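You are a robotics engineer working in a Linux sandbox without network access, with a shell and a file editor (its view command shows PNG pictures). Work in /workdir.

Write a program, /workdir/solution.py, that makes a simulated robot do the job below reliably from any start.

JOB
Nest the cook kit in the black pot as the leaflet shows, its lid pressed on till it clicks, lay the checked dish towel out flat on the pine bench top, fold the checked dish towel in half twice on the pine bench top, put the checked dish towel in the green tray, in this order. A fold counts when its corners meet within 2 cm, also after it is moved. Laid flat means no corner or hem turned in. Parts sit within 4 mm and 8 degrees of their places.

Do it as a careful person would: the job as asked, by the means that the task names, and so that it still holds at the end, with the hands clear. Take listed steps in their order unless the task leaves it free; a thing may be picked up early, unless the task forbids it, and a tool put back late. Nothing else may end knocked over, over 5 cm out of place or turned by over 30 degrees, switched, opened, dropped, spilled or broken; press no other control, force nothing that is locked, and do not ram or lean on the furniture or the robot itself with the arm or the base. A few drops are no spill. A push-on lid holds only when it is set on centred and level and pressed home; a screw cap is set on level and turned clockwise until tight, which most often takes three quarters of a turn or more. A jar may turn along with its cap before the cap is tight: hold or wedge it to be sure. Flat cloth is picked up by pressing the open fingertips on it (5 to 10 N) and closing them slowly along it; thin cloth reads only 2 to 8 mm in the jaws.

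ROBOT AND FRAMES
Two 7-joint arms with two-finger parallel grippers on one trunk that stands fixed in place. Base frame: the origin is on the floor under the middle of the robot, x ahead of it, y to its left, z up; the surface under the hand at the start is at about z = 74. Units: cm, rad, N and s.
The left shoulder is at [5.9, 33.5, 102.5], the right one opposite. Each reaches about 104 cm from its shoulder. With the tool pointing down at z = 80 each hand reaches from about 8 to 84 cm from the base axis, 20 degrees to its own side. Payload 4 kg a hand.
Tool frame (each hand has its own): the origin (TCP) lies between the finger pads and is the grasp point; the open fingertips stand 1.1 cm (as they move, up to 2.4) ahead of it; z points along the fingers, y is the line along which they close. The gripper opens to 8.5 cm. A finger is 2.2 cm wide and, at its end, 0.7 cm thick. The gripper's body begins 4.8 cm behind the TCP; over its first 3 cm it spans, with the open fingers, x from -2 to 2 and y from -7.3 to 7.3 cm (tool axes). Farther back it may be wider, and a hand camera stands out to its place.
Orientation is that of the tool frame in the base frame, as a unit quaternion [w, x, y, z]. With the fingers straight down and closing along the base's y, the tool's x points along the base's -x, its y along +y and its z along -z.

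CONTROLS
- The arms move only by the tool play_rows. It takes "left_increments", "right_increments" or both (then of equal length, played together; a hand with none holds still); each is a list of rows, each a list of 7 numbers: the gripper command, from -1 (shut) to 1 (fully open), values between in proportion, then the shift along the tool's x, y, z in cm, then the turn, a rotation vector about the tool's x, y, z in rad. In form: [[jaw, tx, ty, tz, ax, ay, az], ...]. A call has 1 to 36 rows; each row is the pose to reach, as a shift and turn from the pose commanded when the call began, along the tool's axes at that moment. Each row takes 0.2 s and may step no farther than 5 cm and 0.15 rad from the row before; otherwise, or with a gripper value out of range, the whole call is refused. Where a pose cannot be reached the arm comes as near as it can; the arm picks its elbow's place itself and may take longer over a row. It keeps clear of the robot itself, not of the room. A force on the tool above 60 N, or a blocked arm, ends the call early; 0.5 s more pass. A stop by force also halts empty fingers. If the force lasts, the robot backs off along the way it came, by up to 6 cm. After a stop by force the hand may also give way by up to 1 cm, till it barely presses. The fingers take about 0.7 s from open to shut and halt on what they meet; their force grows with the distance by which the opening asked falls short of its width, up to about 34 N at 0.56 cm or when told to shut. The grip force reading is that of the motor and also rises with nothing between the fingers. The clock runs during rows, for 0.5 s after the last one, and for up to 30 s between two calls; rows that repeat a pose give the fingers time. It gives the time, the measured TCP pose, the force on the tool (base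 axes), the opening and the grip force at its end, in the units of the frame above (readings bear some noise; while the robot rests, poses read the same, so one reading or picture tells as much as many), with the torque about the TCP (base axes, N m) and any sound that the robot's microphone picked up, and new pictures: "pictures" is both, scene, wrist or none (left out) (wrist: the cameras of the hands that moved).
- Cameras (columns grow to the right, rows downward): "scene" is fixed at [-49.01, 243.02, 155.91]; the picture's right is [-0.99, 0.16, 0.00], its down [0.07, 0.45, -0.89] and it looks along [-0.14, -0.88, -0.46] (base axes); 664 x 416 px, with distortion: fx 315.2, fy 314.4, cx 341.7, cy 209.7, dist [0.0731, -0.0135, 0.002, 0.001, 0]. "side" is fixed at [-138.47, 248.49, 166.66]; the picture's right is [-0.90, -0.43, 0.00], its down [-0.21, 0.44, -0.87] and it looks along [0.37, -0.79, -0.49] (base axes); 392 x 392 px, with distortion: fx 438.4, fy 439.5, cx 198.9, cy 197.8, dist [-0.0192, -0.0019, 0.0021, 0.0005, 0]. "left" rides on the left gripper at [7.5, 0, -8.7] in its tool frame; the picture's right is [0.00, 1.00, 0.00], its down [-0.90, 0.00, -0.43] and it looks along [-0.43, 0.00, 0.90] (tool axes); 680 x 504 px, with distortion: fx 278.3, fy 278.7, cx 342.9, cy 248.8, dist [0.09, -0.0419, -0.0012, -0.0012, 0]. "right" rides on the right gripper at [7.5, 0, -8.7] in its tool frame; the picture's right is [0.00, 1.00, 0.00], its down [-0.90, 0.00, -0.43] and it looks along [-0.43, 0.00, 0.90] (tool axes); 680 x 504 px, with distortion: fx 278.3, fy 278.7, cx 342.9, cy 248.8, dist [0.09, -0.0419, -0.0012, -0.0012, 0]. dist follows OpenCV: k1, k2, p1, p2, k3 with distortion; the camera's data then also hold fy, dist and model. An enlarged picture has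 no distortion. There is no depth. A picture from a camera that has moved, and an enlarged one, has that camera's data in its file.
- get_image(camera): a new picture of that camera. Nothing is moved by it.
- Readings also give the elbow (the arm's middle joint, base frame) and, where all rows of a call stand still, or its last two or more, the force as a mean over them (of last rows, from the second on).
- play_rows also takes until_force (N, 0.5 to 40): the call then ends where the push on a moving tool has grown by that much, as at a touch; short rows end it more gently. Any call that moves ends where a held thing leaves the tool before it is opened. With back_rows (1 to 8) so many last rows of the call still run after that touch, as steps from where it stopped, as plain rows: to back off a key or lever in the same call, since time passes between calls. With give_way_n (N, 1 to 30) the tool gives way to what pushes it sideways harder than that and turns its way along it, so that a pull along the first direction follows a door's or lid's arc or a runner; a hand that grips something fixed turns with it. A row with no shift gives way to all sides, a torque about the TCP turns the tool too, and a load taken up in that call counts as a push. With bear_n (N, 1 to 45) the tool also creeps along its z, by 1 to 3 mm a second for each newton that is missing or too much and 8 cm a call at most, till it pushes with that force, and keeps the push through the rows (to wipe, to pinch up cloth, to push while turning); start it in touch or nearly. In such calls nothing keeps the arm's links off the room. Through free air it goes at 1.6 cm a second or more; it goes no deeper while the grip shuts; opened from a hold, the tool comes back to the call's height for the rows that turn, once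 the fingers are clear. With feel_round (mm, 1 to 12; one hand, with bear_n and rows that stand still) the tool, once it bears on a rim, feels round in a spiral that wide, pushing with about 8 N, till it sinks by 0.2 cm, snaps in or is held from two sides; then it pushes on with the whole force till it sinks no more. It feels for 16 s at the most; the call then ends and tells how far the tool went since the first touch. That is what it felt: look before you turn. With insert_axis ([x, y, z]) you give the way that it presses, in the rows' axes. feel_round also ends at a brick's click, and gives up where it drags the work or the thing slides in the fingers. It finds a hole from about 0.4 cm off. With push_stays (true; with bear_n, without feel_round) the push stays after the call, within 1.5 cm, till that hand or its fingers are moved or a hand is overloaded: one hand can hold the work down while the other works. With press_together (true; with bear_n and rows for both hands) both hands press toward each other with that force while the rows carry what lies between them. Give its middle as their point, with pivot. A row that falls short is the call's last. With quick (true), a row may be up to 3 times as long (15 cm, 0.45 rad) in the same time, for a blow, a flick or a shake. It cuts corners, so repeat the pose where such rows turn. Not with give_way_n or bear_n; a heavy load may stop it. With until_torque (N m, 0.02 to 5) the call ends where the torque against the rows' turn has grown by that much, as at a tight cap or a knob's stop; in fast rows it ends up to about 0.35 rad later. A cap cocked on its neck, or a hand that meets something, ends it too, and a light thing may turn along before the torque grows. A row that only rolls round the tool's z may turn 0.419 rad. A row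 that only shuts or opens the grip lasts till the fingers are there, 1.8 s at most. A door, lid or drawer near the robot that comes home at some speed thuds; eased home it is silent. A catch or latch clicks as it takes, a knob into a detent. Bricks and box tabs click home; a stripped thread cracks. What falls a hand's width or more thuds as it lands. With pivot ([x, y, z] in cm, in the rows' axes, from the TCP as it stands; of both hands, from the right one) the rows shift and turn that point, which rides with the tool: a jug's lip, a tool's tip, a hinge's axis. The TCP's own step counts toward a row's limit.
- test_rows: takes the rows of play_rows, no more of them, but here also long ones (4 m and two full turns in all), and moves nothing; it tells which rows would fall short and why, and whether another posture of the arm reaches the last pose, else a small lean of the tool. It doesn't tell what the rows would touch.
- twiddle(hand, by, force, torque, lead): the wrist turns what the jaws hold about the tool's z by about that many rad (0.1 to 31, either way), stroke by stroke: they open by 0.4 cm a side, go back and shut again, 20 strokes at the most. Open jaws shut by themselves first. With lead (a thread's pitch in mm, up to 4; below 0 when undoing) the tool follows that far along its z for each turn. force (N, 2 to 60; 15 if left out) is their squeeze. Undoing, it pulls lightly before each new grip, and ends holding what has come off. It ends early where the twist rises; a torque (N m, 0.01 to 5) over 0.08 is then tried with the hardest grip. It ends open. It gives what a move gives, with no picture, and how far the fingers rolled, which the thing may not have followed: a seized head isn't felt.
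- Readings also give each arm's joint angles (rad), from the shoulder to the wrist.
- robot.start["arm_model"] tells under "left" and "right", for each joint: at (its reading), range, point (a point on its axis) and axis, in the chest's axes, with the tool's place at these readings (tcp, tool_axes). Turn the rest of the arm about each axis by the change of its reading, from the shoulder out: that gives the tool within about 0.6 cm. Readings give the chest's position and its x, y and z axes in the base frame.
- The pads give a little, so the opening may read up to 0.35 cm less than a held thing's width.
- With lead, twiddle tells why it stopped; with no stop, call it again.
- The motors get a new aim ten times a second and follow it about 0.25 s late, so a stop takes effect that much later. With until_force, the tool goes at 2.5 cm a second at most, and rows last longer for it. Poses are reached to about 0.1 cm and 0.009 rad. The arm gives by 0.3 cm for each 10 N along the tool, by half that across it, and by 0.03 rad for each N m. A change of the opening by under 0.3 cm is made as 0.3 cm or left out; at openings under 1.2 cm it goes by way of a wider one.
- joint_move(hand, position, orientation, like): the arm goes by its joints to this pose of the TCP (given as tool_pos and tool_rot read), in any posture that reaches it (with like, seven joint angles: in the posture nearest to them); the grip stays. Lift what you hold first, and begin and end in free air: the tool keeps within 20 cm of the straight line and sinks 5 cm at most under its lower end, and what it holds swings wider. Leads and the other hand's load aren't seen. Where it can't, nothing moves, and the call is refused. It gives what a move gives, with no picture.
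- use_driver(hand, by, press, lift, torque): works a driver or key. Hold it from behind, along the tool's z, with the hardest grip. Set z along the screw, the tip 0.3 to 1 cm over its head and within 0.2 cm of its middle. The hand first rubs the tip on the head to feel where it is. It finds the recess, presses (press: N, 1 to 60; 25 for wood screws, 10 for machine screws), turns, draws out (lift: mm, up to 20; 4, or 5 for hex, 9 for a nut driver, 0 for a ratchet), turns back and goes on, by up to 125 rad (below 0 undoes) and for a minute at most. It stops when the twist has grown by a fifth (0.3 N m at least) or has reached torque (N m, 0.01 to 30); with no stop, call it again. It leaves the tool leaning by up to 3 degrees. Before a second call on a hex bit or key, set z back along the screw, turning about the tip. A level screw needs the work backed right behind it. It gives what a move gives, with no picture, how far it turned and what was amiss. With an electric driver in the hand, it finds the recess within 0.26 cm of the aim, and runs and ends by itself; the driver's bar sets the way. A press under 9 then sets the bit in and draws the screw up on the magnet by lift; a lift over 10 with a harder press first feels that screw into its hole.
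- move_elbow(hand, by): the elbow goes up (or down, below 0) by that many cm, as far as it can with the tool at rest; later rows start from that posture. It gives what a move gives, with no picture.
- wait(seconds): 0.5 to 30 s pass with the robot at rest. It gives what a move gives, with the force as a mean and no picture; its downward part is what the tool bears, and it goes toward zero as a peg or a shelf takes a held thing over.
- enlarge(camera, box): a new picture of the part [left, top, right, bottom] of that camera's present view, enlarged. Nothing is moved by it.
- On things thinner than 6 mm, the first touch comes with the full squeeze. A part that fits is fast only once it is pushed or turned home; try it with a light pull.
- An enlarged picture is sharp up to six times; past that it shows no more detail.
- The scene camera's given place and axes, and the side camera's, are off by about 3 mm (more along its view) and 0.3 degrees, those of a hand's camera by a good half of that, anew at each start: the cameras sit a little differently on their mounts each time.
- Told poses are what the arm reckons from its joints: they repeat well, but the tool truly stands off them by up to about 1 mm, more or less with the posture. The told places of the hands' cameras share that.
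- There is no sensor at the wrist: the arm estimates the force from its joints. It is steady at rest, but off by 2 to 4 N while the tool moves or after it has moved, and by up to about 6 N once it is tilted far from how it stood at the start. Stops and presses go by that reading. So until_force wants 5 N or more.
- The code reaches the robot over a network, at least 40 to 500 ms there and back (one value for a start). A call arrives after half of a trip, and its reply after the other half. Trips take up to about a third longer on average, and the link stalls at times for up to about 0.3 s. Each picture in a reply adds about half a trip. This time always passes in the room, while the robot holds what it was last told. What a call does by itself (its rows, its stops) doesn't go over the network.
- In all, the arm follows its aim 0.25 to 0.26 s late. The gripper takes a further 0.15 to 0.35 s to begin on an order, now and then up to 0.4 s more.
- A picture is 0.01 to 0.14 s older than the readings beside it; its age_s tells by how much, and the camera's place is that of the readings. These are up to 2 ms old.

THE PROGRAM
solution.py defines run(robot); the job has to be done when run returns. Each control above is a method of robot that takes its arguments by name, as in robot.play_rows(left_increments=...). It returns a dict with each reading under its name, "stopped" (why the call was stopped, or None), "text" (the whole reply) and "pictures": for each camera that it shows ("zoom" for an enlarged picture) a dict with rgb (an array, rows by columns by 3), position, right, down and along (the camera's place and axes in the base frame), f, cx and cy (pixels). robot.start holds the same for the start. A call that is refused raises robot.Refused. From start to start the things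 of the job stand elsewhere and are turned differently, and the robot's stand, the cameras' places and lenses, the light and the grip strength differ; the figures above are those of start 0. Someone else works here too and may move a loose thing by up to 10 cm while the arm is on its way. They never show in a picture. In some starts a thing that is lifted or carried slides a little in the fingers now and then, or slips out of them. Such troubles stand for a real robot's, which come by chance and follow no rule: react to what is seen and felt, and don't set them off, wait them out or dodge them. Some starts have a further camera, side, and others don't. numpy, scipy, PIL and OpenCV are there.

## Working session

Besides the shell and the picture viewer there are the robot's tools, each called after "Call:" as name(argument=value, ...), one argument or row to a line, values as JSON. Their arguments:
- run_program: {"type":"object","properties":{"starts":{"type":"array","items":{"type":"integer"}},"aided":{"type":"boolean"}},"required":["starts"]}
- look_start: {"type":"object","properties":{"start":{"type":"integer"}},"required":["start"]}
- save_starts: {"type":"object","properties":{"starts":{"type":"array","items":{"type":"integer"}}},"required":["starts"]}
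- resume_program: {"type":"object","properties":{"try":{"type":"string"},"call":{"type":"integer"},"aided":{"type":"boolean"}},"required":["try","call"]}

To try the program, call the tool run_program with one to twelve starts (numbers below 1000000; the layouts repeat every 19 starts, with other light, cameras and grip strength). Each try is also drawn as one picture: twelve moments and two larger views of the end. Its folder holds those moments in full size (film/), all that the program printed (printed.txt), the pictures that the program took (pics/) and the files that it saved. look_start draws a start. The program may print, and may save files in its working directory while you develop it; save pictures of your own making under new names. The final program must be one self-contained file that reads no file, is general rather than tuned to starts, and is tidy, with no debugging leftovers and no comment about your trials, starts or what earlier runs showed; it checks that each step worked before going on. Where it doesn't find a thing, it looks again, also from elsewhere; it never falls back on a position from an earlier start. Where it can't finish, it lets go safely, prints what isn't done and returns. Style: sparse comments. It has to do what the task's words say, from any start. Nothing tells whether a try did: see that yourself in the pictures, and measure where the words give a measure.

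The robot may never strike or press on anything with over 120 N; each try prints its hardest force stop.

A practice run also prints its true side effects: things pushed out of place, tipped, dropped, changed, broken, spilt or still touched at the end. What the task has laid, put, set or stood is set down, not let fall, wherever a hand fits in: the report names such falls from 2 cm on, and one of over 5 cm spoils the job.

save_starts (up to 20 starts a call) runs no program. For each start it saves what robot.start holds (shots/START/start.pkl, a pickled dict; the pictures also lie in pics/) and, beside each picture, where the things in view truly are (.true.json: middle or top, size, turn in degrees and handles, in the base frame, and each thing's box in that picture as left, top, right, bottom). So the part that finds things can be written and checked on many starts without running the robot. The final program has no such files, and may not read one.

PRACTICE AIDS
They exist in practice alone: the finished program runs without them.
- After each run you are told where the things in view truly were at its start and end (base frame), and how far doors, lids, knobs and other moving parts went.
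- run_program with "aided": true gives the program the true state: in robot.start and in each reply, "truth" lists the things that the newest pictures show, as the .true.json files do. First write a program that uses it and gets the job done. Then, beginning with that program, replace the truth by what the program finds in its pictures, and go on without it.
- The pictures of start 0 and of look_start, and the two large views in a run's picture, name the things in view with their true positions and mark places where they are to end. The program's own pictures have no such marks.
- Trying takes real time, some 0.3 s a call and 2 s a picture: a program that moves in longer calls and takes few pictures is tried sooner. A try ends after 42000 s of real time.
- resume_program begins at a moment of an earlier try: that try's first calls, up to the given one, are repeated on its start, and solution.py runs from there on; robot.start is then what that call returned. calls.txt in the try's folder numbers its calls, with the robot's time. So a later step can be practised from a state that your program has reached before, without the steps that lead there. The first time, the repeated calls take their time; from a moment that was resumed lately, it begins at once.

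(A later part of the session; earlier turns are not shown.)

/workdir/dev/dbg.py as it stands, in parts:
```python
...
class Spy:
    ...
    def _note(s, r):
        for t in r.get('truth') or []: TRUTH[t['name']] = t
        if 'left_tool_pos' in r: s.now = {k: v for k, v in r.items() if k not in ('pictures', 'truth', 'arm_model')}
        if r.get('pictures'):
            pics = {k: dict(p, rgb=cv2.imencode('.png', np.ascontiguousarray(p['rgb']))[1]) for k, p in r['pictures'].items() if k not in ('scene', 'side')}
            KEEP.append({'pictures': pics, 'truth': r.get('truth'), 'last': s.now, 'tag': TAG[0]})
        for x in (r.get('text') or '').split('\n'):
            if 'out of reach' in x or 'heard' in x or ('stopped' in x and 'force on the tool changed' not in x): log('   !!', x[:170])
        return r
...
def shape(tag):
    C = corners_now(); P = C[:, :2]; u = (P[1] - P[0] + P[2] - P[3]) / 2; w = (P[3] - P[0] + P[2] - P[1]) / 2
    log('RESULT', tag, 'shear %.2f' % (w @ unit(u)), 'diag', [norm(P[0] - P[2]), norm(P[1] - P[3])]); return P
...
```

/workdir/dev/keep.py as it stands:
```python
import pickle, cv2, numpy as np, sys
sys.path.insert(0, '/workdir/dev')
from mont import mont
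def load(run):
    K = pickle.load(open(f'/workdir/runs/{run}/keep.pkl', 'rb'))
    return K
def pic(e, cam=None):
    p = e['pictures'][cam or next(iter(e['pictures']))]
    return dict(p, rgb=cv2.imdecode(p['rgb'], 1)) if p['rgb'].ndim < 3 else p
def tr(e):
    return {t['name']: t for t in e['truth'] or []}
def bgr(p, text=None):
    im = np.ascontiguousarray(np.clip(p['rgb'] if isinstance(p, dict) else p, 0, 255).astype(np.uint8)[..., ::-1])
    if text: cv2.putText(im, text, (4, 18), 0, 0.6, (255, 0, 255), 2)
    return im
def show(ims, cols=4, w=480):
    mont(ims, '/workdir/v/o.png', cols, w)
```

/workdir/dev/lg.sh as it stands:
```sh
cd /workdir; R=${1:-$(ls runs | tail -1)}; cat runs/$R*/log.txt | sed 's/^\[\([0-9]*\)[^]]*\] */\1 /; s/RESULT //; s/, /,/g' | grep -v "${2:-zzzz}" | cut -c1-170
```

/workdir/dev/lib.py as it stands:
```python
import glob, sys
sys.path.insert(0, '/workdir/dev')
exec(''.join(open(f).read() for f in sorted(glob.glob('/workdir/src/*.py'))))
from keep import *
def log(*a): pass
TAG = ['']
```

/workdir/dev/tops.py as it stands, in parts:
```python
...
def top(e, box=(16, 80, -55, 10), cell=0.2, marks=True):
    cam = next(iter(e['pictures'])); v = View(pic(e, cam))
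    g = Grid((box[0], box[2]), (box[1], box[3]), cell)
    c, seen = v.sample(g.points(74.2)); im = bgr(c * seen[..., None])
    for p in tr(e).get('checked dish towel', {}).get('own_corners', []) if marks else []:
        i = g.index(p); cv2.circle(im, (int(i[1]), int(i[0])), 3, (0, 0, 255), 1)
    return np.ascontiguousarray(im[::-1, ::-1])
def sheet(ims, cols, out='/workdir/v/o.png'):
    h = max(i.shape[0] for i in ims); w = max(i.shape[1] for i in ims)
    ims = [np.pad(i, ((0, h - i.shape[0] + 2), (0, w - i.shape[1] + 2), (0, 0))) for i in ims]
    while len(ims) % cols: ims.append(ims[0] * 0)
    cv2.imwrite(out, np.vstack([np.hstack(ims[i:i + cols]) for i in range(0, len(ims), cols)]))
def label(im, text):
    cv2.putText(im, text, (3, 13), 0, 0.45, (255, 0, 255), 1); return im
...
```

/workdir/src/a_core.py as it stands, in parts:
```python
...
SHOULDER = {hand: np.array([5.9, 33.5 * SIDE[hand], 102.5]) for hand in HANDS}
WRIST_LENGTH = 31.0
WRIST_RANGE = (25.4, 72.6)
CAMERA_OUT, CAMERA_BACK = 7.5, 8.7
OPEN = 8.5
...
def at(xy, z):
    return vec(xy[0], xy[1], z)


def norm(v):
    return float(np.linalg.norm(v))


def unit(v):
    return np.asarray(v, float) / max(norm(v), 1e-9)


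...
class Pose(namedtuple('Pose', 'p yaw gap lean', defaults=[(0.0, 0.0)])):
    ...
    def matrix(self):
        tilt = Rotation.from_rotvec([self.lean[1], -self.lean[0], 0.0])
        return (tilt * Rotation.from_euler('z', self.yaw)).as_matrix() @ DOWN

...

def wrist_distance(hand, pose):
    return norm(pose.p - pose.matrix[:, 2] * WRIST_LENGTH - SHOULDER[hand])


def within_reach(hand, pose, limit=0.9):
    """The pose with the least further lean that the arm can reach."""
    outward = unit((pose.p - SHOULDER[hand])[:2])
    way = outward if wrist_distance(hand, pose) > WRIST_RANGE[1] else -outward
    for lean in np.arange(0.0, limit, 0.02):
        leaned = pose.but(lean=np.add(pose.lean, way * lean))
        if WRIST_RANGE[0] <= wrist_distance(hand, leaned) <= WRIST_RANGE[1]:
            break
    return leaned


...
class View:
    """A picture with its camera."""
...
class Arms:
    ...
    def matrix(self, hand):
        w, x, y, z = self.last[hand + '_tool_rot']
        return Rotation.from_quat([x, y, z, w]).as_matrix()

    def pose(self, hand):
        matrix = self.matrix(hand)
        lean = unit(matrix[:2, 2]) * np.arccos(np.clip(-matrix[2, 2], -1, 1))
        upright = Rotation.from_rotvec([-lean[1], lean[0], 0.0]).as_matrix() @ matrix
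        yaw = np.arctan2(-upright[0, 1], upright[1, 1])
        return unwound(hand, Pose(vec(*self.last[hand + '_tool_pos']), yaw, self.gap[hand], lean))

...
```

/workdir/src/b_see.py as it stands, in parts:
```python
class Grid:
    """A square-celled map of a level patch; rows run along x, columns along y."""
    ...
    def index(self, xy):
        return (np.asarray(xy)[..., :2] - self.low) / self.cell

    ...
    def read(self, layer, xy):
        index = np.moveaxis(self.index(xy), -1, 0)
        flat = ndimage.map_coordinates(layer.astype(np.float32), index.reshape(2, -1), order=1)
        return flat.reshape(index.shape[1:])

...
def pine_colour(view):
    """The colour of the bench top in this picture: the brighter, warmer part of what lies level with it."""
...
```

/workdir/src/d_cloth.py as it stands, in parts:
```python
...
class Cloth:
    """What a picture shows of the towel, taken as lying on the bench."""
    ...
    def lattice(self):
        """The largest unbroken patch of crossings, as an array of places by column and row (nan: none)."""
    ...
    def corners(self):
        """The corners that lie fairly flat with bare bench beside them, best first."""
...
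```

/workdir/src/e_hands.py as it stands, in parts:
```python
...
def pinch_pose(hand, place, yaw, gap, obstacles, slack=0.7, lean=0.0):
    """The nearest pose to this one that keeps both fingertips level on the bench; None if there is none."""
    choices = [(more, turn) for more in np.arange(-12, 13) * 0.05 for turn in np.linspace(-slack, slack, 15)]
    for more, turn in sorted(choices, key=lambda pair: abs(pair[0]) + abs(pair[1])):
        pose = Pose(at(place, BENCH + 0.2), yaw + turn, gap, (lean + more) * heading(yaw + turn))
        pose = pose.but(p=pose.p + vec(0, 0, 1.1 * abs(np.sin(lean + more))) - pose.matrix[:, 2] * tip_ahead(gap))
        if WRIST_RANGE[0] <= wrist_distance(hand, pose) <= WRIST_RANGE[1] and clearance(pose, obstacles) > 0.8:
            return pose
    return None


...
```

```bash
cd /workdir && ls runs | grep 038; sh dev/lg.sh 038_start103 'shift\|tray' | head -90; cat dev/raw.py dev/pics.py
```

```text
038_start100
038_start101
038_start102
038_start103
038_start104
038_start105
038_start106
038_start107
038_start108
038_start109
038_start110
038_start111
5 bench 21.50 16.69 1.00 0.36 pot says [22.04,17.14]
11 rim 0.29 36.00
19 state towel 52,-17,0.1 46,-8,0.1 50,11,0.1 57,-3,0.3 0.19 top 9.2 sides 14.3 11.4 18.9 15.7
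19 sees [2.0,2.0] 3
27 pinched l 0.07/29
35 pinched l 0.14/40
37 UPSET None
44 state towel 41,-17,0.1 39,-8,0.1 38,-27,0.2 37,-24,0.7 0.18 top 6.4 sides 8.1 9.8 19.2 2.8
44 sees [1.0,3.0] 3
52 pinched l 0.43/5
53 pinched l 0.32/25
60 tip towel 30,24,3.6 39,39,6.1 39,31,1.0 45,33,3.7 0.13 top 25.7 sides 16.8 17.0 9.4 6.4
60 UPSET not in view
71 state towel 33,-6,0.1 44,7,0.1 43,-2,0.2 50,0,0.1 0.18 top 7.9 sides 17.8 16.9 9.4 7.2
71 sees [2.0,2.0] 4
78 !! stopped in row 3 (left hand): the held thing left the tool; the commanded pose is now the measured one
79 pinched l 0.61/19
86 tip towel 35,30,3.8 38,36,11.2 40,13,0.3 44,17,1.4 0.12 top 24.3 sides 16.3 10.3 25.5 5.6
86 UPSET not in view
97 state towel 41,-2,0.1 45,8,0.1 44,-15,0.4 49,-13,0.1 0.22 top 5.8 sides 13.2 10.8 22.9 6.1
97 sees [4.0,6.0] 16
105 pinched l 0.65/18
112 tip towel 35,30,2.3 37,32,20.6 38,15,0.1 47,16,0.1 0.14 top 24.6 sides 18.3 18.7 27.0 8.9
112 UPSET not in view
123 state towel 46,-4,0.9 44,8,0.1 46,-8,0.4 46,-18,0.1 0.24 top 6.8 sides 13.9 11.9 15.5 10.2
123 sees [3.0,3.0] 5
131 pinched l 0.47/9
132 pinched l 0.40/40
139 tip towel 36,28,3.0 36,33,20.8 41,18,1.0 40,8,1.2 0.20 top 26.0 sides 20.0 18.6 25.5 9.8
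146 pinched r 0.25/40
149 span 44.69
149 stretched towel 43,2,16.2 41,14,32.7 45,-10,11.0 42,-33,34.6 0.16 top 37.9 sides 39.8 20.5 32.7 33.3
153 !! right hand out of reach,approached as far as the arm can: row 10 (row 10: joint 6 at its end (1 is at the shoulder); short by 3.4 cm and 0.0 rad)
153 UPSET out of reach
157 !! right hand out of reach,approached as far as the arm can: row 3 (row 3: joint 6 at its end (1 is at the shoulder); short by 0.7 cm and 0.0 rad)
164 state towel 42,-11,0.7 45,10,0.1 42,-16,0.1 40,-28,1.1 0.32 top 5.7 sides 16.4 21.4 26.2 11.6
164 sees [6.0,8.0] 24
172 pinched l 0.40/12
173 pinched l 0.29/39
180 tip towel 41,25,3.2 40,33,17.5 45,11,0.7 27,4,0.1 0.25 top 23.6 sides 25.2 16.6 28.2 19.0
187 pinched r 0.29/40
190 span 41.83
190 stretched towel 42,3,12.5 43,13,28.7 45,-20,17.1 42,-32,34.1 0.17 top 35.4 sides 41.6 19.2 35.3 21.4
194 !! right hand out of reach,approached as far as the arm can: row 9 (row 9: joint 6 at its end (1 is at the shoulder); short by 3.2 cm and 0.0 rad)
194 UPSET out of reach
198 !! right hand out of reach,approached as far as the arm can: row 3 (row 3: joint 6 at its end (1 is at the shoulder); short by 0.8 cm and 0.0 rad)
205 state towel 50,-6,0.1 45,6,0.1 44,-24,0.1 38,-28,0.1 0.31 top 5.9 sides 25.9 12.1 29.4 8.3
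205 sees [5.0,5.0] 16
213 pinched l 0.29/40
220 tip towel 35,21,2.5 36,33,20.4 37,17,0.1 29,0,0.1 0.27 top 23.4 sides 21.7 21.6 26.2 18.0
227 pinched r 1.01/36
230 span 49.62
230 stretched towel 40,0,13.8 41,16,32.3 41,-16,13.9 42,-34,34.0 0.13 top 36.3 sides 40.3 24.5 37.2 27.3
237 tips towel 45,0,0.1 27,11,0.9 48,-19,0.8 28,-34,5.2 0.47 top 7.5 sides 38.4 20.8 36.3 24.9
237 tips [0.06,0.1]
245 pinched l 0.25/40
247 lay 1 1 37.29 plain
255 lay 1 1 plain 0.40 top 3.2 41.0 27.9 20.4 27.3
258 state towel 63,13,0.7 35,12,1.8 49,-2,0.1 58,-28,1.0 0.40 top 3.2 sides 41.0 27.9 20.4 27.3
258 sees [7.0,9.0] 29
258 Traceback (most recent call last):
  File "solution.py",line 1559,in run
    body(SPY[0])
    ~~~~^^^^^^^^
  File "solution.py",line 1604,in body
    b.survey(); Towel(a,b).run()
                ~~~~~~~~~~~~~~~^^
  File "solution.py",line 1520,in run
    raise Failed('the towel is not folded')
<run_path>.Failed: the towel is not folded

"""raw.py RUN cols width [indices]"""
exec(open('/workdir/dev/tops.py').read().split("if __name__")[0])
R = sorted(os.listdir('/workdir/runs'))[-1] if sys.argv[1] == '-' else sys.argv[1]
K = load(R); I = eval('[' + sys.argv[4] + ']') if len(sys.argv) > 4 else range(len(K)); w = int(sys.argv[3]); ims = []
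for i in I:
    if K[i]['pictures'] and K[i]['tag']:
        im = bgr(pic(K[i])); ims.append(label(cv2.resize(im, (w, im.shape[0] * w // im.shape[1]), interpolation=cv2.INTER_AREA), f'{i} {K[i]["tag"]}'))
sheet(ims, int(sys.argv[2]))
"""pics.py cols cell RUN:i,j ...  rectified pictures from several runs (box env BOX)"""
exec(open('/workdir/dev/tops.py').read().split("if __name__")[0])
box = eval(os.environ.get('BOX', '(16,76,-55,20)')); ims = []
for a in sys.argv[3:]:
    R, I = a.split(':'); r, s = R.split('_'); K = load(f'{r}_start{s}')
    for i in eval('[' + I + ']'): ims.append(label(top(K[i], box, float(sys.argv[2])), f'{s}:{i} {K[i]["tag"]}'))
sheet(ims, int(sys.argv[1]))
```

```bash
cd /workdir && for s in 100 101 102 103 104 105 106 107 108 109 110 111; do echo "== $s"; grep -h 'tips\|RESULT lay\|  lay\|span' runs/038_start$s/log.txt | sed 's/RESULT //' | cut -c1-150 | grep -v 'tips towel'; done | head -150; cat dev/tops.py
```

```text
== 100
[46 117s p8] span 49.75
[53 131s p9]   tips [0.08, 0.09]
[70 171s p10]   lay 1 1 37.09 back
[78 194s p10] lay 1 1 back 0.97 top 1.3 42.8 34.3 42.8 33.7
[91 229s p13]   lay 1 1.00 37.30 back
[99 248s p13] lay 1 1.00 back 0.98 top 1.1 43.2 34.9 42.9 34.4
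[183 445s p27] span 38.37
[225 546s p31] span 38.87
[266 646s p35] span 49.75
[273 661s p36]   tips [0.08, 0.14]
[282 680s p37]   lay 1 1 37.14 toe
[290 703s p37] lay 1 1 toe 0.81 top 2.2 42.8 35.0 42.8 21.2
[338 822s p44] span 45.46
[345 836s p45]   tips [0.09]
[355 861s p46]   lay 1 1 36.71 plain
[363 884s p46] lay 1 1 plain 0.82 top 2.2 34.7 35.4 43.3 20.6
== 101
[46 125s p8] span 49.31
[53 141s p9]   tips [0.09]
[65 177s p10]   lay 0 1 24.79 plain
[73 197s p10] lay 0 1 plain 0.98 top 1.0 43.3 35.1 42.6 34.9
[157 404s p24] span 42.04
[199 509s p28] span 39.14
[243 626s p32] span 43.51
[284 726s p36] span 43.73
[324 819s p40] span 49.69
[331 835s p41]   tips [0.08, 0.18]
[341 862s p42]   lay 1 1 37.24 toe
[349 887s p42] lay 1 1 toe 0.94 top 1.9 42.9 30.7 40.2 34.8
[373 954s p45]   lay 0 1.00 29.34 toe
[381 975s p45] lay 0 1.00 toe 0.96 top 1.6 43.1 34.9 42.1 34.5
== 102
[44 119s p8] span 49.63
[51 135s p9]   tips [0.09, 0.11]
[68 179s p10]   lay 1 1 37.18 plain
[76 199s p10] lay 1 1 plain 1.00 top 0.9 43.4 34.7 42.5 35.1
[139 357s p21] span 42.01
[181 458s p25] span 47.16
[188 475s p26]   tips [0.06, 0.22]
[200 515s p27]   lay 0 1 26.94 toe
[238 608s p31] span 42.57
[281 712s p35] span 43.65
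[322 810s p39] span 45.51
[329 826s p40]   tips [0.08]
[338 848s p41]   lay 0 1 29.25 back
[376 937s p45] span 47.09
[383 954s p46]   tips [0.1]
[393 986s p47]   lay 0 1 28.78 toe
== 103
[149 356s p19] span 44.69
[190 454s p23] span 41.83
[230 542s p27] span 49.62
[237 556s p28]   tips [0.06, 0.1]
[247 578s p29]   lay 1 1 37.29 plain
[255 596s p29] lay 1 1 plain 0.40 top 3.2 41.0 27.9 20.4 27.3
== 104
[45 128s p8] span 41.66
[87 238s p12] span 49.62
[94 254s p13]   tips [0.08, 0.15]
[111 298s p14]   lay 1 1 36.91 toe
[119 318s p14] lay 1 1 toe 0.44 top 2.7 42.8 29.6 29.4 31.3
[157 424s p18] span 34.63
[197 516s p22] span 38.31
[237 613s p26] span 40.86
[279 720s p30] span 40.93
[322 833s p34] span 49.74
[329 849s p35]   tips [0.11, 0.19]
[340 879s p36]   lay 0 1 26.29 toe
[348 900s p36] lay 0 1 toe 0.80 top 2.6 41.8 34.4 43.1 17.2
== 105
[44 104s p8] span 49.22
[51 119s p9]   tips [0.06, 0.08]
[62 144s p10]   lay 1 1 35.44 plain
[70 162s p10] lay 1 1 plain 0.46 top 3.1 27.0 27.2 40.0 34.7
[98 238s p14] span 49.79
[105 255s p15]   tips [0.09, 0.2]
[114 274s p16]   lay 1 1 37.09 toe
[122 293s p16] lay 1 1 toe 0.46 top 2.1 40.6 31.5 29.3 33.7
[150 369s p20] span 49.71
[157 383s p21]   tips [0.08, 0.25]
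[167 408s p22]   lay 1 1 36.75 toe
[175 428s p22] lay 1 1 toe 0.46 top 2.8 40.7 30.6 29.8 32.8
[205 508s p26] span 49.66
[212 523s p27]   tips [0.14]
[221 542s p28]   lay 1 1 36.66 toe
[229 562s p28] lay 1 1 toe 0.47 top 2.4 41.3 30.1 30.7 28.5
[258 639s p32] span 32.05
[299 731s p36] span 44.00
[339 824s p40] span 49.79
[346 839s p41]   tips [0.24]
[355 857s p42]   lay 1 1 37.30 plain
[363 879s p42] lay 1 1 plain 0.55 top 2.5 40.3 27.0 38.4 32.4
== 106
[44 120s p8] span 49.68
[51 136s p9]   tips [0.1, 0.2]
[96 254s p14] span 49.59
[103 269s p15]   tips [0.08, 0.08]
[113 294s p16]   lay 1 1 36.98 plain
[121 314s p16] lay 1 1 plain 0.48 top 2.5 42.7 33.4 29.9 34.7
[158 413s p20] span 34.64
[201 528s p24] span 38.48
[241 621s p28] span 45.41
[248 637s p29]   tips [0.08]
[259 667s p30]   lay 1 1 37.03 back
[267 687s p30] lay 1 1 back 0.97 top 1.3 43.1 33.3 43.0 34.3
[351 904s p44] span 49.19
[358 920s p45]   tips [0.1]
== 107
[45 115s p8] span 49.52
[52 130s p9]   tips [0.13, 0.14]
[61 150s p10]   lay 1 1 37.29 toe
[69 167s p10] lay 1 1 toe 0.94 top 1.9 42.8 31.3 43.3 35.5
[92 226s p13]   lay 0 1.00 29.37 plain
[100 246s p13] lay 0 1.00 plain 0.98 top 0.7 43.3 34.8 43.2 34.8
[182 436s p27] span 41.35
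[224 529s p31] span 43.69
[266 629s p35] span 48.99
[273 644s p36]   tips [0.12]
[283 665s p37]   lay 0 1 26.79 plain
[291 684s p37] lay 0 1 plain 0.97 top 1.4 42.8 34.2 43.0 34.7
[360 864s p47] span 49.69
[367 878s p48]   tips [0.11, 0.12]
[377 900s p49]   lay 1 1 36.76 back
[385 919s p49] lay 1 1 back 0.48 top 2.9 26.8 19.0 40.6 33.7
[415 997s p53] span 49.77
[422 1011s p54]   tips [0.24]
[440 1043s p55]   lay 1 1 33.86 toe
[448 1061s p55] lay 1 1 toe 0.44 top 2.6 40.1 29.8 30.5 32.7
== 108
[46 130s p8] span 49.72
[53 145s p9]   tips [0.08, 0.15]
[72 197s p10]   lay 1 1 36.78 plain
[80 221s p10] lay 1 1 plain 0.98 top 0.6 42.9 35.1 42.5 35.4
[180 482s p26] span 49.69
[187 498s p27]   tips [0.09]
[196 520s p28]   lay 0 1 29.44 toe
[204 541s p28] lay 0 1 toe 0.89 top 2.4 41.4 26.2 41.9 34.1
[227 601s p31]   lay 1 1.00 37.26 back
[235 625s p31] lay 1 1.00 back 0.97 top 1.2 43.0 34.2 42.5 34.6
[304 806s p41] span 44.75
[353 936s p45] span 41.72
[393 1035s p49] span 43.91
== 109
[45 114s p8] span 49.60
[52 129s p9]   tips [0.09]
[98 245s p14] span 42.62
[147 355s p18] span 43.96
[189 457s p22] span 27.76
[231 557s p26] span 36.42
"""Rectified views of a run's pictures: tops.py RUN [cols] [first] [last] [x0 x1 y0 y1]"""
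import os
exec(open('/workdir/dev/lib.py').read())
def top(e, box=(16, 80, -55, 10), cell=0.2, marks=True):
    cam = next(iter(e['pictures'])); v = View(pic(e, cam))
    g = Grid((box[0], box[2]), (box[1], box[3]), cell)
    c, seen = v.sample(g.points(74.2)); im = bgr(c * seen[..., None])
    for p in tr(e).get('checked dish towel', {}).get('own_corners', []) if marks else []:
        i = g.index(p); cv2.circle(im, (int(i[1]), int(i[0])), 3, (0, 0, 255), 1)
    return np.ascontiguousarray(im[::-1, ::-1])
def sheet(ims, cols, out='/workdir/v/o.png'):
    h = max(i.shape[0] for i in ims); w = max(i.shape[1] for i in ims)
    ims = [np.pad(i, ((0, h - i.shape[0] + 2), (0, w - i.shape[1] + 2), (0, 0))) for i in ims]
    while len(ims) % cols: ims.append(ims[0] * 0)
    cv2.imwrite(out, np.vstack([np.hstack(ims[i:i + cols]) for i in range(0, len(ims), cols)]))
def label(im, text):
    cv2.putText(im, text, (3, 13), 0, 0.45, (255, 0, 255), 1); return im
if __name__ == '__main__':
    A = sys.argv[1:]
    R = sorted(os.listdir('/workdir/runs'))[-1] if A[0] == '-' else A[0]
    K = load(R); lo, hi = (int(A[2]), int(A[3])) if len(A) > 3 else (0, 999)
    box = tuple(map(float, A[4:8])) if len(A) > 7 else (16, 80, -55, 10)
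    cell = float(A[8]) if len(A) > 8 else 0.25
    sheet([label(top(e, box, cell), f'{i} {e["tag"]}') for i, e in enumerate(K) if lo <= i <= hi and e['tag']], int(A[1]))
```

```bash
cd /workdir && grep -h 'p1[0-3]\]\|p9\]' runs/038_start105/log.txt | cut -c1-160 | head -20; python3 dev/pics.py 4 0.25 038_105:9,11,15,17,21,23 038_104:13,15 038_106:15,17 038_103:28,30
```

```text
[51 119s p9] tips towel 57,-33,0.1 40,-51,4.8 55,-19,0.1 27,-17,-2.3 0.42 top 7.9 sides 33.9 25.3 35.5 28.2
[51 119s p9]   tips [0.06, 0.08]
[54 126s p10]   shift [-0.25, -0.37] 0.99
[59 138s p10]   pinched l 0.25/32
[62 144s p10]   lay 1 1 35.44 plain
[70 162s p10] RESULT lay 1 1 plain 0.46 top 3.1 27.0 27.2 40.0 34.7
[73 170s p11] state towel 63,-21,0.1 71,-47,0.1 72,-7,0.6 38,-10,1.5 0.46 top 3.1 sides 27.0 27.2 40.0 34.7
[73 170s p11]   sees [7.0, 9.0] 29
[81 191s p12]   pinched l 0.25/33
[88 208s p13] tip towel 41,-24,0.2 45,-7,0.3 48,22,21.9 43,1,0.6 0.31 top 23.8 sides 24.7 17.3 35.7 29.9
```

View /workdir/v/o.png

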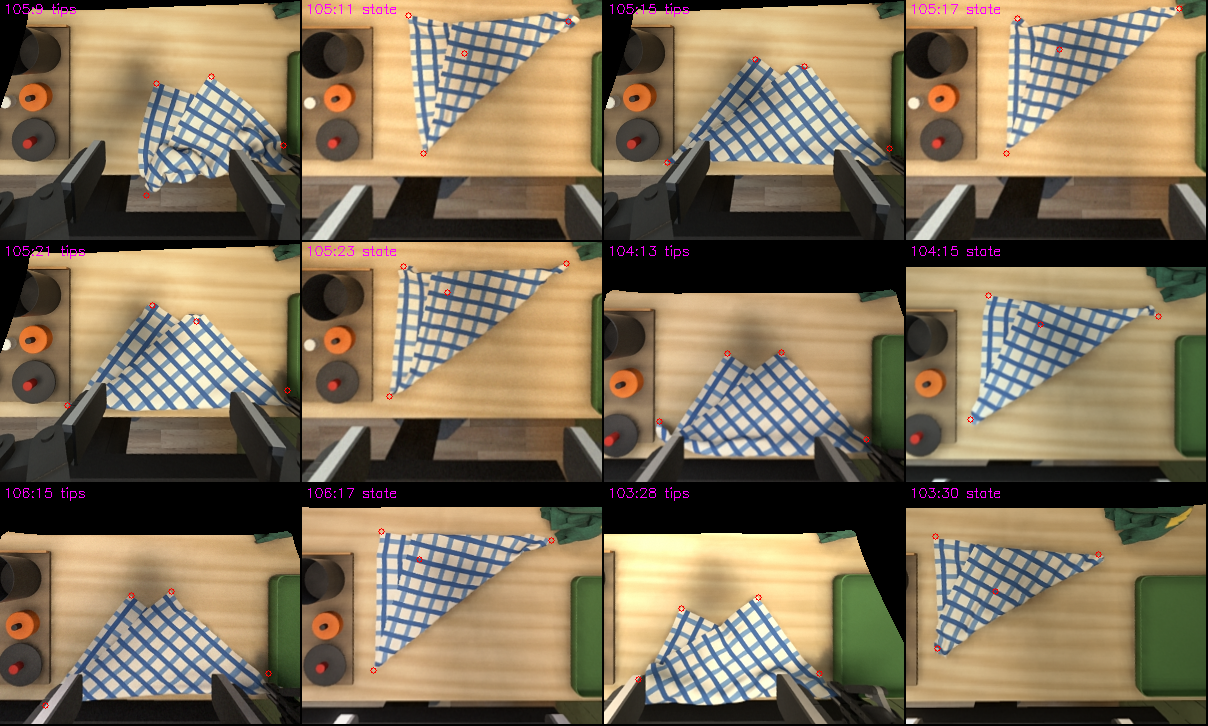

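```bash
cd /workdir && cat dev/lib.py; cat > dev/tipsel.py <<'E'
exec(open('/workdir/dev/tops.py').read().split("if __name__")[0])
import re, glob
ims = []
for R in sorted(glob.glob('/workdir/runs/038_*')):
    K = load(os.path.basename(R)); L = open(R + '/log.txt').read().split('\n')
    for n, l in enumerate(L):
        m = re.match(r'\[\d+ \d+s p(\d+)\]   tips', l)
        if not m: continue
        i = int(m.group(1)); res = next((x for x in L[n:] if 'RESULT lay' in x or 'UPSET' in x), '')
        e = K[i]; v = View(pic(e, 'left')); B = e['last']['right_tool_pos']
        c = Cloth(v, pine_colour(v), (B[0] - 11, B[1] - 12), (B[0] + 45, B[1] + 46), e['last']['left_finger_gap'])
        lat = c.lattice(); P = lat[np.isfinite(lat[..., 0])]
        box = (B[0] - 8, B[0] + 38, B[1] - 5, B[1] + 50); im = top(e, box, 0.25, False); g = Grid((box[0], box[2]), (box[1], box[3]), 0.25)
        def px(p): j = g.index(p); return (int(g.shape[1] - 1 - j[1]), int(g.shape[0] - 1 - j[0]))
        for p in P: cv2.circle(im, px(p), 2, (0, 255, 0), -1)
        for k in c.corners(): cv2.circle(im, px(k.tip), 4, (0, 0, 255), 1)
        if i + 1 < len(K): cv2.circle(im, px(K[i + 1]['last']['left_tool_pos'][:2]), 6, (0, 255, 255), 2)
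        ims.append(label(im, R[-3:] + ' ' + ' '.join(res.split(']')[-1].split()[2:6])))
sheet(ims, 6)
E
python3 dev/tipsel.py
```

```text
import glob, sys
sys.path.insert(0, '/workdir/dev')
exec(''.join(open(f).read() for f in sorted(glob.glob('/workdir/src/*.py'))))
from keep import *
def log(*a): pass
TAG = ['']
```

View /workdir/v/o.png

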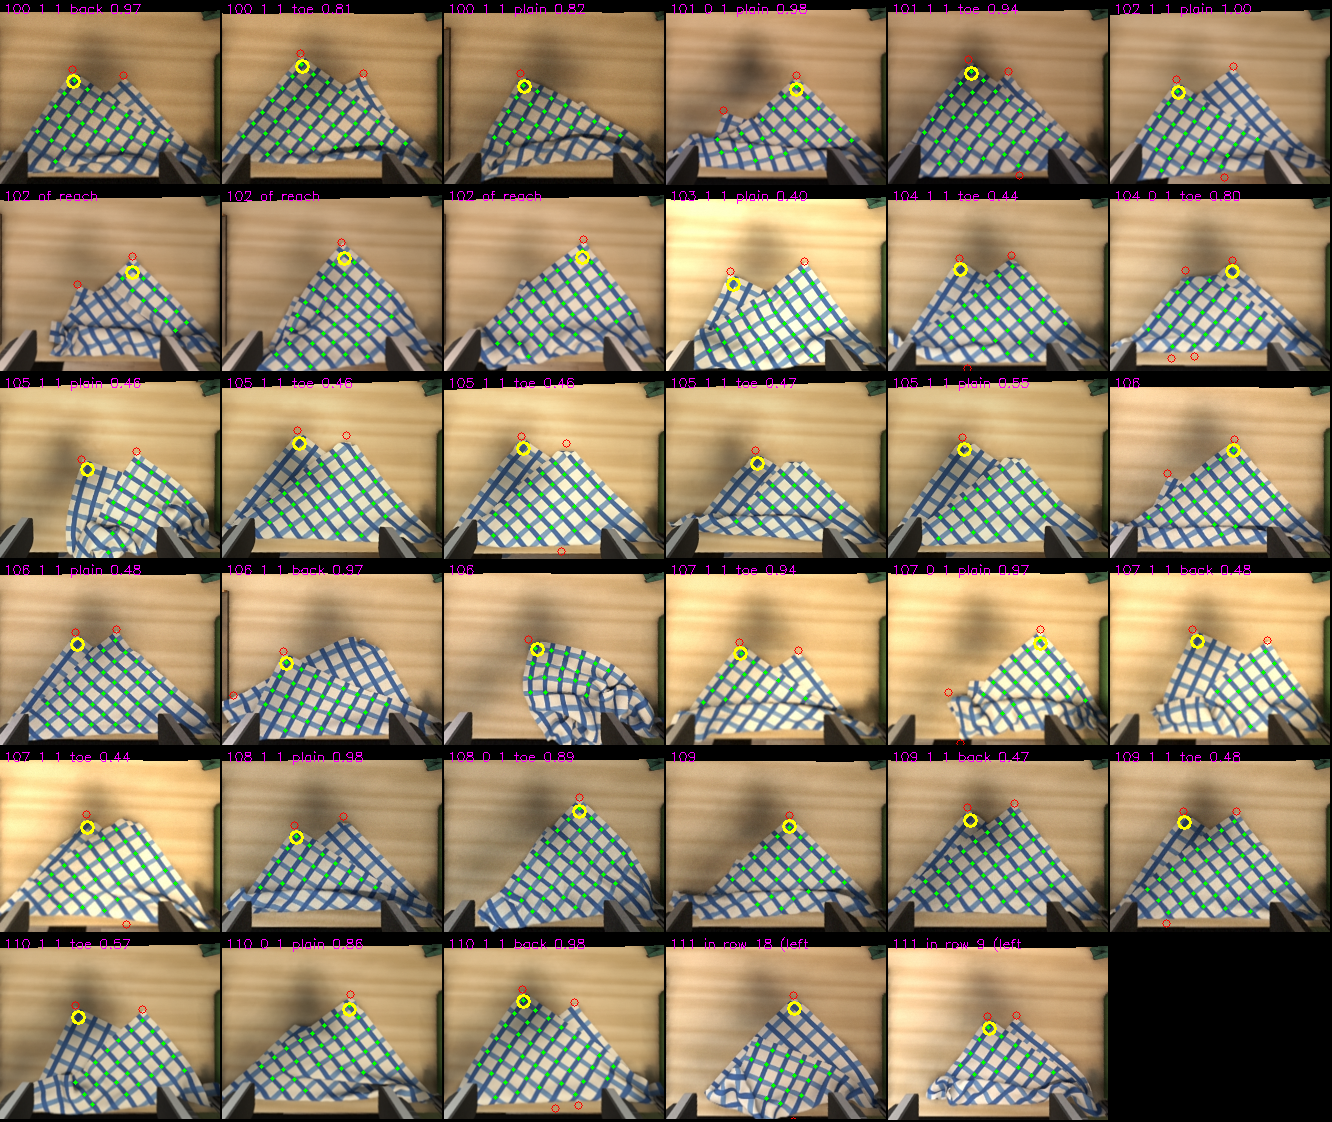

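```bash
cd /workdir && python3 - <<'E'
import re
def sub(f, a, b):
    s = open(f).read(); assert s.count(a) == 1, (f, a, s.count(a)); open(f, 'w').write(s.replace(a, b))
sub('src/a_core.py', "WRIST_LENGTH = 31.0\nWRIST_RANGE = (25.4, 72.6)\n", "UPPER_ARM, FOREARM, WRIST_LENGTH = 42.1, 31.4, 31.0\nWRIST_RANGE, WRIST_BEND = (25.4, 72.6), 1.92\n")
sub('src/a_core.py', '''def wrist_distance(hand, pose):
    return norm(pose.p - pose.matrix[:, 2] * WRIST_LENGTH - SHOULDER[hand])
''', '''def wrist_offset(hand, pose):
    return pose.p - pose.matrix[:, 2] * WRIST_LENGTH - SHOULDER[hand]


def reachable(hand, pose):
    """Whether the wrist is in the arm's range, and not bent too far with the elbow up."""
    offset = wrist_offset(hand, pose)
    distance = norm(offset)
    if not WRIST_RANGE[0] <= distance <= WRIST_RANGE[1]:
        return False
    dip = np.arccos((distance ** 2 + FOREARM ** 2 - UPPER_ARM ** 2) / (2 * distance * FOREARM))
    slope = np.arcsin(offset[2] / distance) - dip
    return at(unit(offset[:2]) * np.cos(slope), np.sin(slope)) @ pose.matrix[:, 2] > np.cos(WRIST_BEND)
''')
sub('src/a_core.py', "way = outward if wrist_distance(hand, pose) > WRIST_RANGE[1] else -outward", "way = -outward if norm(wrist_offset(hand, pose)) < WRIST_RANGE[0] else outward")
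sub('src/a_core.py', "        if WRIST_RANGE[0] <= wrist_distance(hand, leaned) <= WRIST_RANGE[1]:", "        if reachable(hand, leaned):")
sub('src/e_hands.py', "WRIST_RANGE[0] <= wrist_distance(hand, pose) <= WRIST_RANGE[1] and", "reachable(hand, pose) and")
E
grep -n "wrist_distance\|WRIST_RANGE" src/*.py; grep -h '!!' runs/038*/log.txt | sed 's/.*!! //; s/row [0-9]*//g; s/[0-9.]* cm.*//' | sort | uniq -c | sort -rn | head -20; for s in 102 110; do grep -B4 -A1 'arms would\|meet' runs/038_start$s/log.txt | cut -c1-190 | head -24; done
```

```text
src/a_core.py:15:WRIST_RANGE, WRIST_BEND = (25.4, 72.6), 1.92
src/a_core.py:107:    if not WRIST_RANGE[0] <= distance <= WRIST_RANGE[1]:
src/a_core.py:117:    way = -outward if norm(wrist_offset(hand, pose)) < WRIST_RANGE[0] else outward
     68 right hand out of reach, approached as far as the arm can:  (: joint 6 at its end (1 is at the shoulder); short by 
      5 stopped in  (left hand): the held thing left the tool; the commanded pose is now the measured one
      4 left hand out of reach, approached as far as the arm can:  (: the arm would meet the other arm; short by 
      3 left hand out of reach, approached as far as the arm can:  (: joint 6 at its end (1 is at the shoulder); short by 
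      1 stopped in  (right hand): the held thing left the tool; the commanded pose is now the measured one
      1 right hand out of reach, approached as far as the arm can:  (: joint 4 at its end (1 is at the shoulder); short by 
[96 245s p17]   shift [0.04, 0.25] 0.98
[96 245s p17] RESULT aim back [0.3, 0.23]
[101 260s p17]   pinched l 0.29/8 r 0.29/8
[102 263s p17]   pinched l 0.24/17 r 0.24/18
[103 266s p17]    !! left hand out of reach, approached as far as the arm can: row 9 (row 9: the arm would meet the other arm; short by 2.2 cm and 0.0 rad)
[103 266s p17] UPSET out of reach
[239 599s p31]   shift [0.04, -0.13] 0.99
[246 615s p33]   shift [-0.08, 0.46] 0.98
[248 618s p33] mounts [-0.1, 0.21, -0.0] [0.06, -0.03, 0.0]
[248 618s p33] RESULT pick gap1 4.80
[249 621s p33]    !! left hand out of reach, approached as far as the arm can: row 9 (row 9: the arm would meet the other arm; short by 0.4 cm and 0.0 rad)
[250 621s p34]   shift [-0.21, -0.33] 0.99
[251 621s p35]   shift [0.08, -0.08] 1.00
[251 621s p35] RESULT aim back [0.43, 1.1]
[256 640s p35]   pinched l 0.28/4 r 0.25/40
[257 642s p35]   pinched l 0.25/28 r 0.25/40
[258 644s p35]    !! left hand out of reach, approached as far as the arm can: row 4 (row 4: the arm would meet the other arm; short by 1.8 cm and 0.0 rad)
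[258 644s p35] UPSET out of reach
[260 646s p35]    !! left hand out of reach, approached as far as the arm can: row 1 (row 1: the arm would meet the other arm; short by 2.4 cm and 0.0 rad)
[269 666s p36] state towel 38,-17,0.5 45,-34,1.5 46,-36,0.1 36,-21,0.5 0.17 top 6.2 sides 4.2 18.2 3.0 18.9
```

```bash
cd /workdir && grep -B14 '^\[103 ' runs/038_start102/log.txt | cut -c1-170 | head -18; grep -B14 '^\[249 ' runs/038_start110/log.txt | cut -c1-170; sed -n 96,104p runs/038_start102/calls.txt | cut -c1-200; grep -n "def clearance" -A16 src/c_kit.py
```

```text
[68 179s p10]   lay 1 1 37.18 plain
[76 199s p10] RESULT lay 1 1 plain 1.00 top 0.9 43.4 34.7 42.5 35.1
[79 208s p11] state towel 68,-48,0.1 33,-47,0.1 33,-4,0.1 68,-4,0.2 1.00 top 0.9 sides 43.4 34.7 42.5 35.1
[79 208s p11]   sees [9.0, 11.0] 99
[79 208s p11]   faults 0 0 [0.11, 0.1, 0.1, 0.09]
[84 220s p13]   shift [0.42, -0.17] 0.99
[91 238s p15]   shift [0.42, 0.58] 0.99
[93 242s p15] mounts [-0.35, 0.09, 0.0] [0.07, -0.22, -0.0]
[93 242s p15] RESULT pick gap1 4.00
[95 245s p16]   shift [0.13, 0.25] 0.99
[96 245s p17]   shift [0.04, 0.25] 0.98
[96 245s p17] RESULT aim back [0.3, 0.23]
[101 260s p17]   pinched l 0.29/8 r 0.29/8
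[102 263s p17]   pinched l 0.24/17 r 0.24/18
[103 266s p17]    !! left hand out of reach, approached as far as the arm can: row 9 (row 9: the arm would meet the other arm; short by 2.2 cm and 0.0 rad)
[103 266s p17] UPSET out of reach
[207 525s p26] stretched towel 42,-32,10.5 42,-50,31.5 44,-18,9.3 41,1,31.0 0.16 top 35.3 sides 38.2 28.3 39.1 29.0
[214 540s p27] tips towel 49,-31,0.8 30,-50,2.8 53,-18,0.7 23,1,0.1 0.53 top 6.0 sides 41.1 26.9 39.2 34.5
[214 540s p27]   tips [0.06, 0.08]
[216 543s p28]   shift [0.04, 0.08] 0.97
[221 554s p28]   pinched l 0.20/39
[223 559s p28]   lay 1 1 37.28 back
[231 579s p28] RESULT lay 1 1 back 0.98 top 1.3 43.3 33.8 41.1 35.2
[234 588s p29] state towel 30,-49,0.1 64,-45,0.1 62,-4,0.7 27,-6,0.1 0.98 top 1.3 sides 43.3 33.8 41.1 35.2
[234 588s p29]   sees [9.0, 11.0] 99
[234 588s p29]   faults 0 0 [0.11, 0.11, 0.12, 0.11]
[239 599s p31]   shift [0.04, -0.13] 0.99
[246 615s p33]   shift [-0.08, 0.46] 0.98
[248 618s p33] mounts [-0.1, 0.21, -0.0] [0.06, -0.03, 0.0]
[248 618s p33] RESULT pick gap1 4.80
[249 621s p33]    !! left hand out of reach, approached as far as the arm can: row 9 (row 9: the arm would meet the other arm; short by 0.4 cm and 0.0 rad)
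96 245.8 s get_image
97 247.2 s play_rows
98 249.2 s play_rows
99 251.3 s play_rows
100 259.3 s play_rows
101 260.3 s play_rows
102 262.8 s play_rows
103 265.8 s play_rows
104 267.8 s play_rows
80:def clearance(pose, obstacles):
81-    """Least distance from the hand to upright cylinders given as (place, radius, top)."""
82-    points = pose.p + hand_outline(pose.gap) @ pose.matrix.T
83-    room = 9.0
84-    for place, radius, top in obstacles:
85-        beside = np.linalg.norm(points[:, :2] - place, axis=1) - radius
86-        room = min(room, np.maximum(beside, points[:, 2] - top).min())
87-    return room
88-
89-
90-def swung(pose, yaw):
91-    """The pose turned about the vertical, lean and all."""
92-    turn = yaw - pose.yaw
93-    return pose.but(yaw=yaw, lean=np.cos(turn) * np.asarray(pose.lean) + np.sin(turn) * across(pose.lean))
94-
95-
96-class Kit:
```

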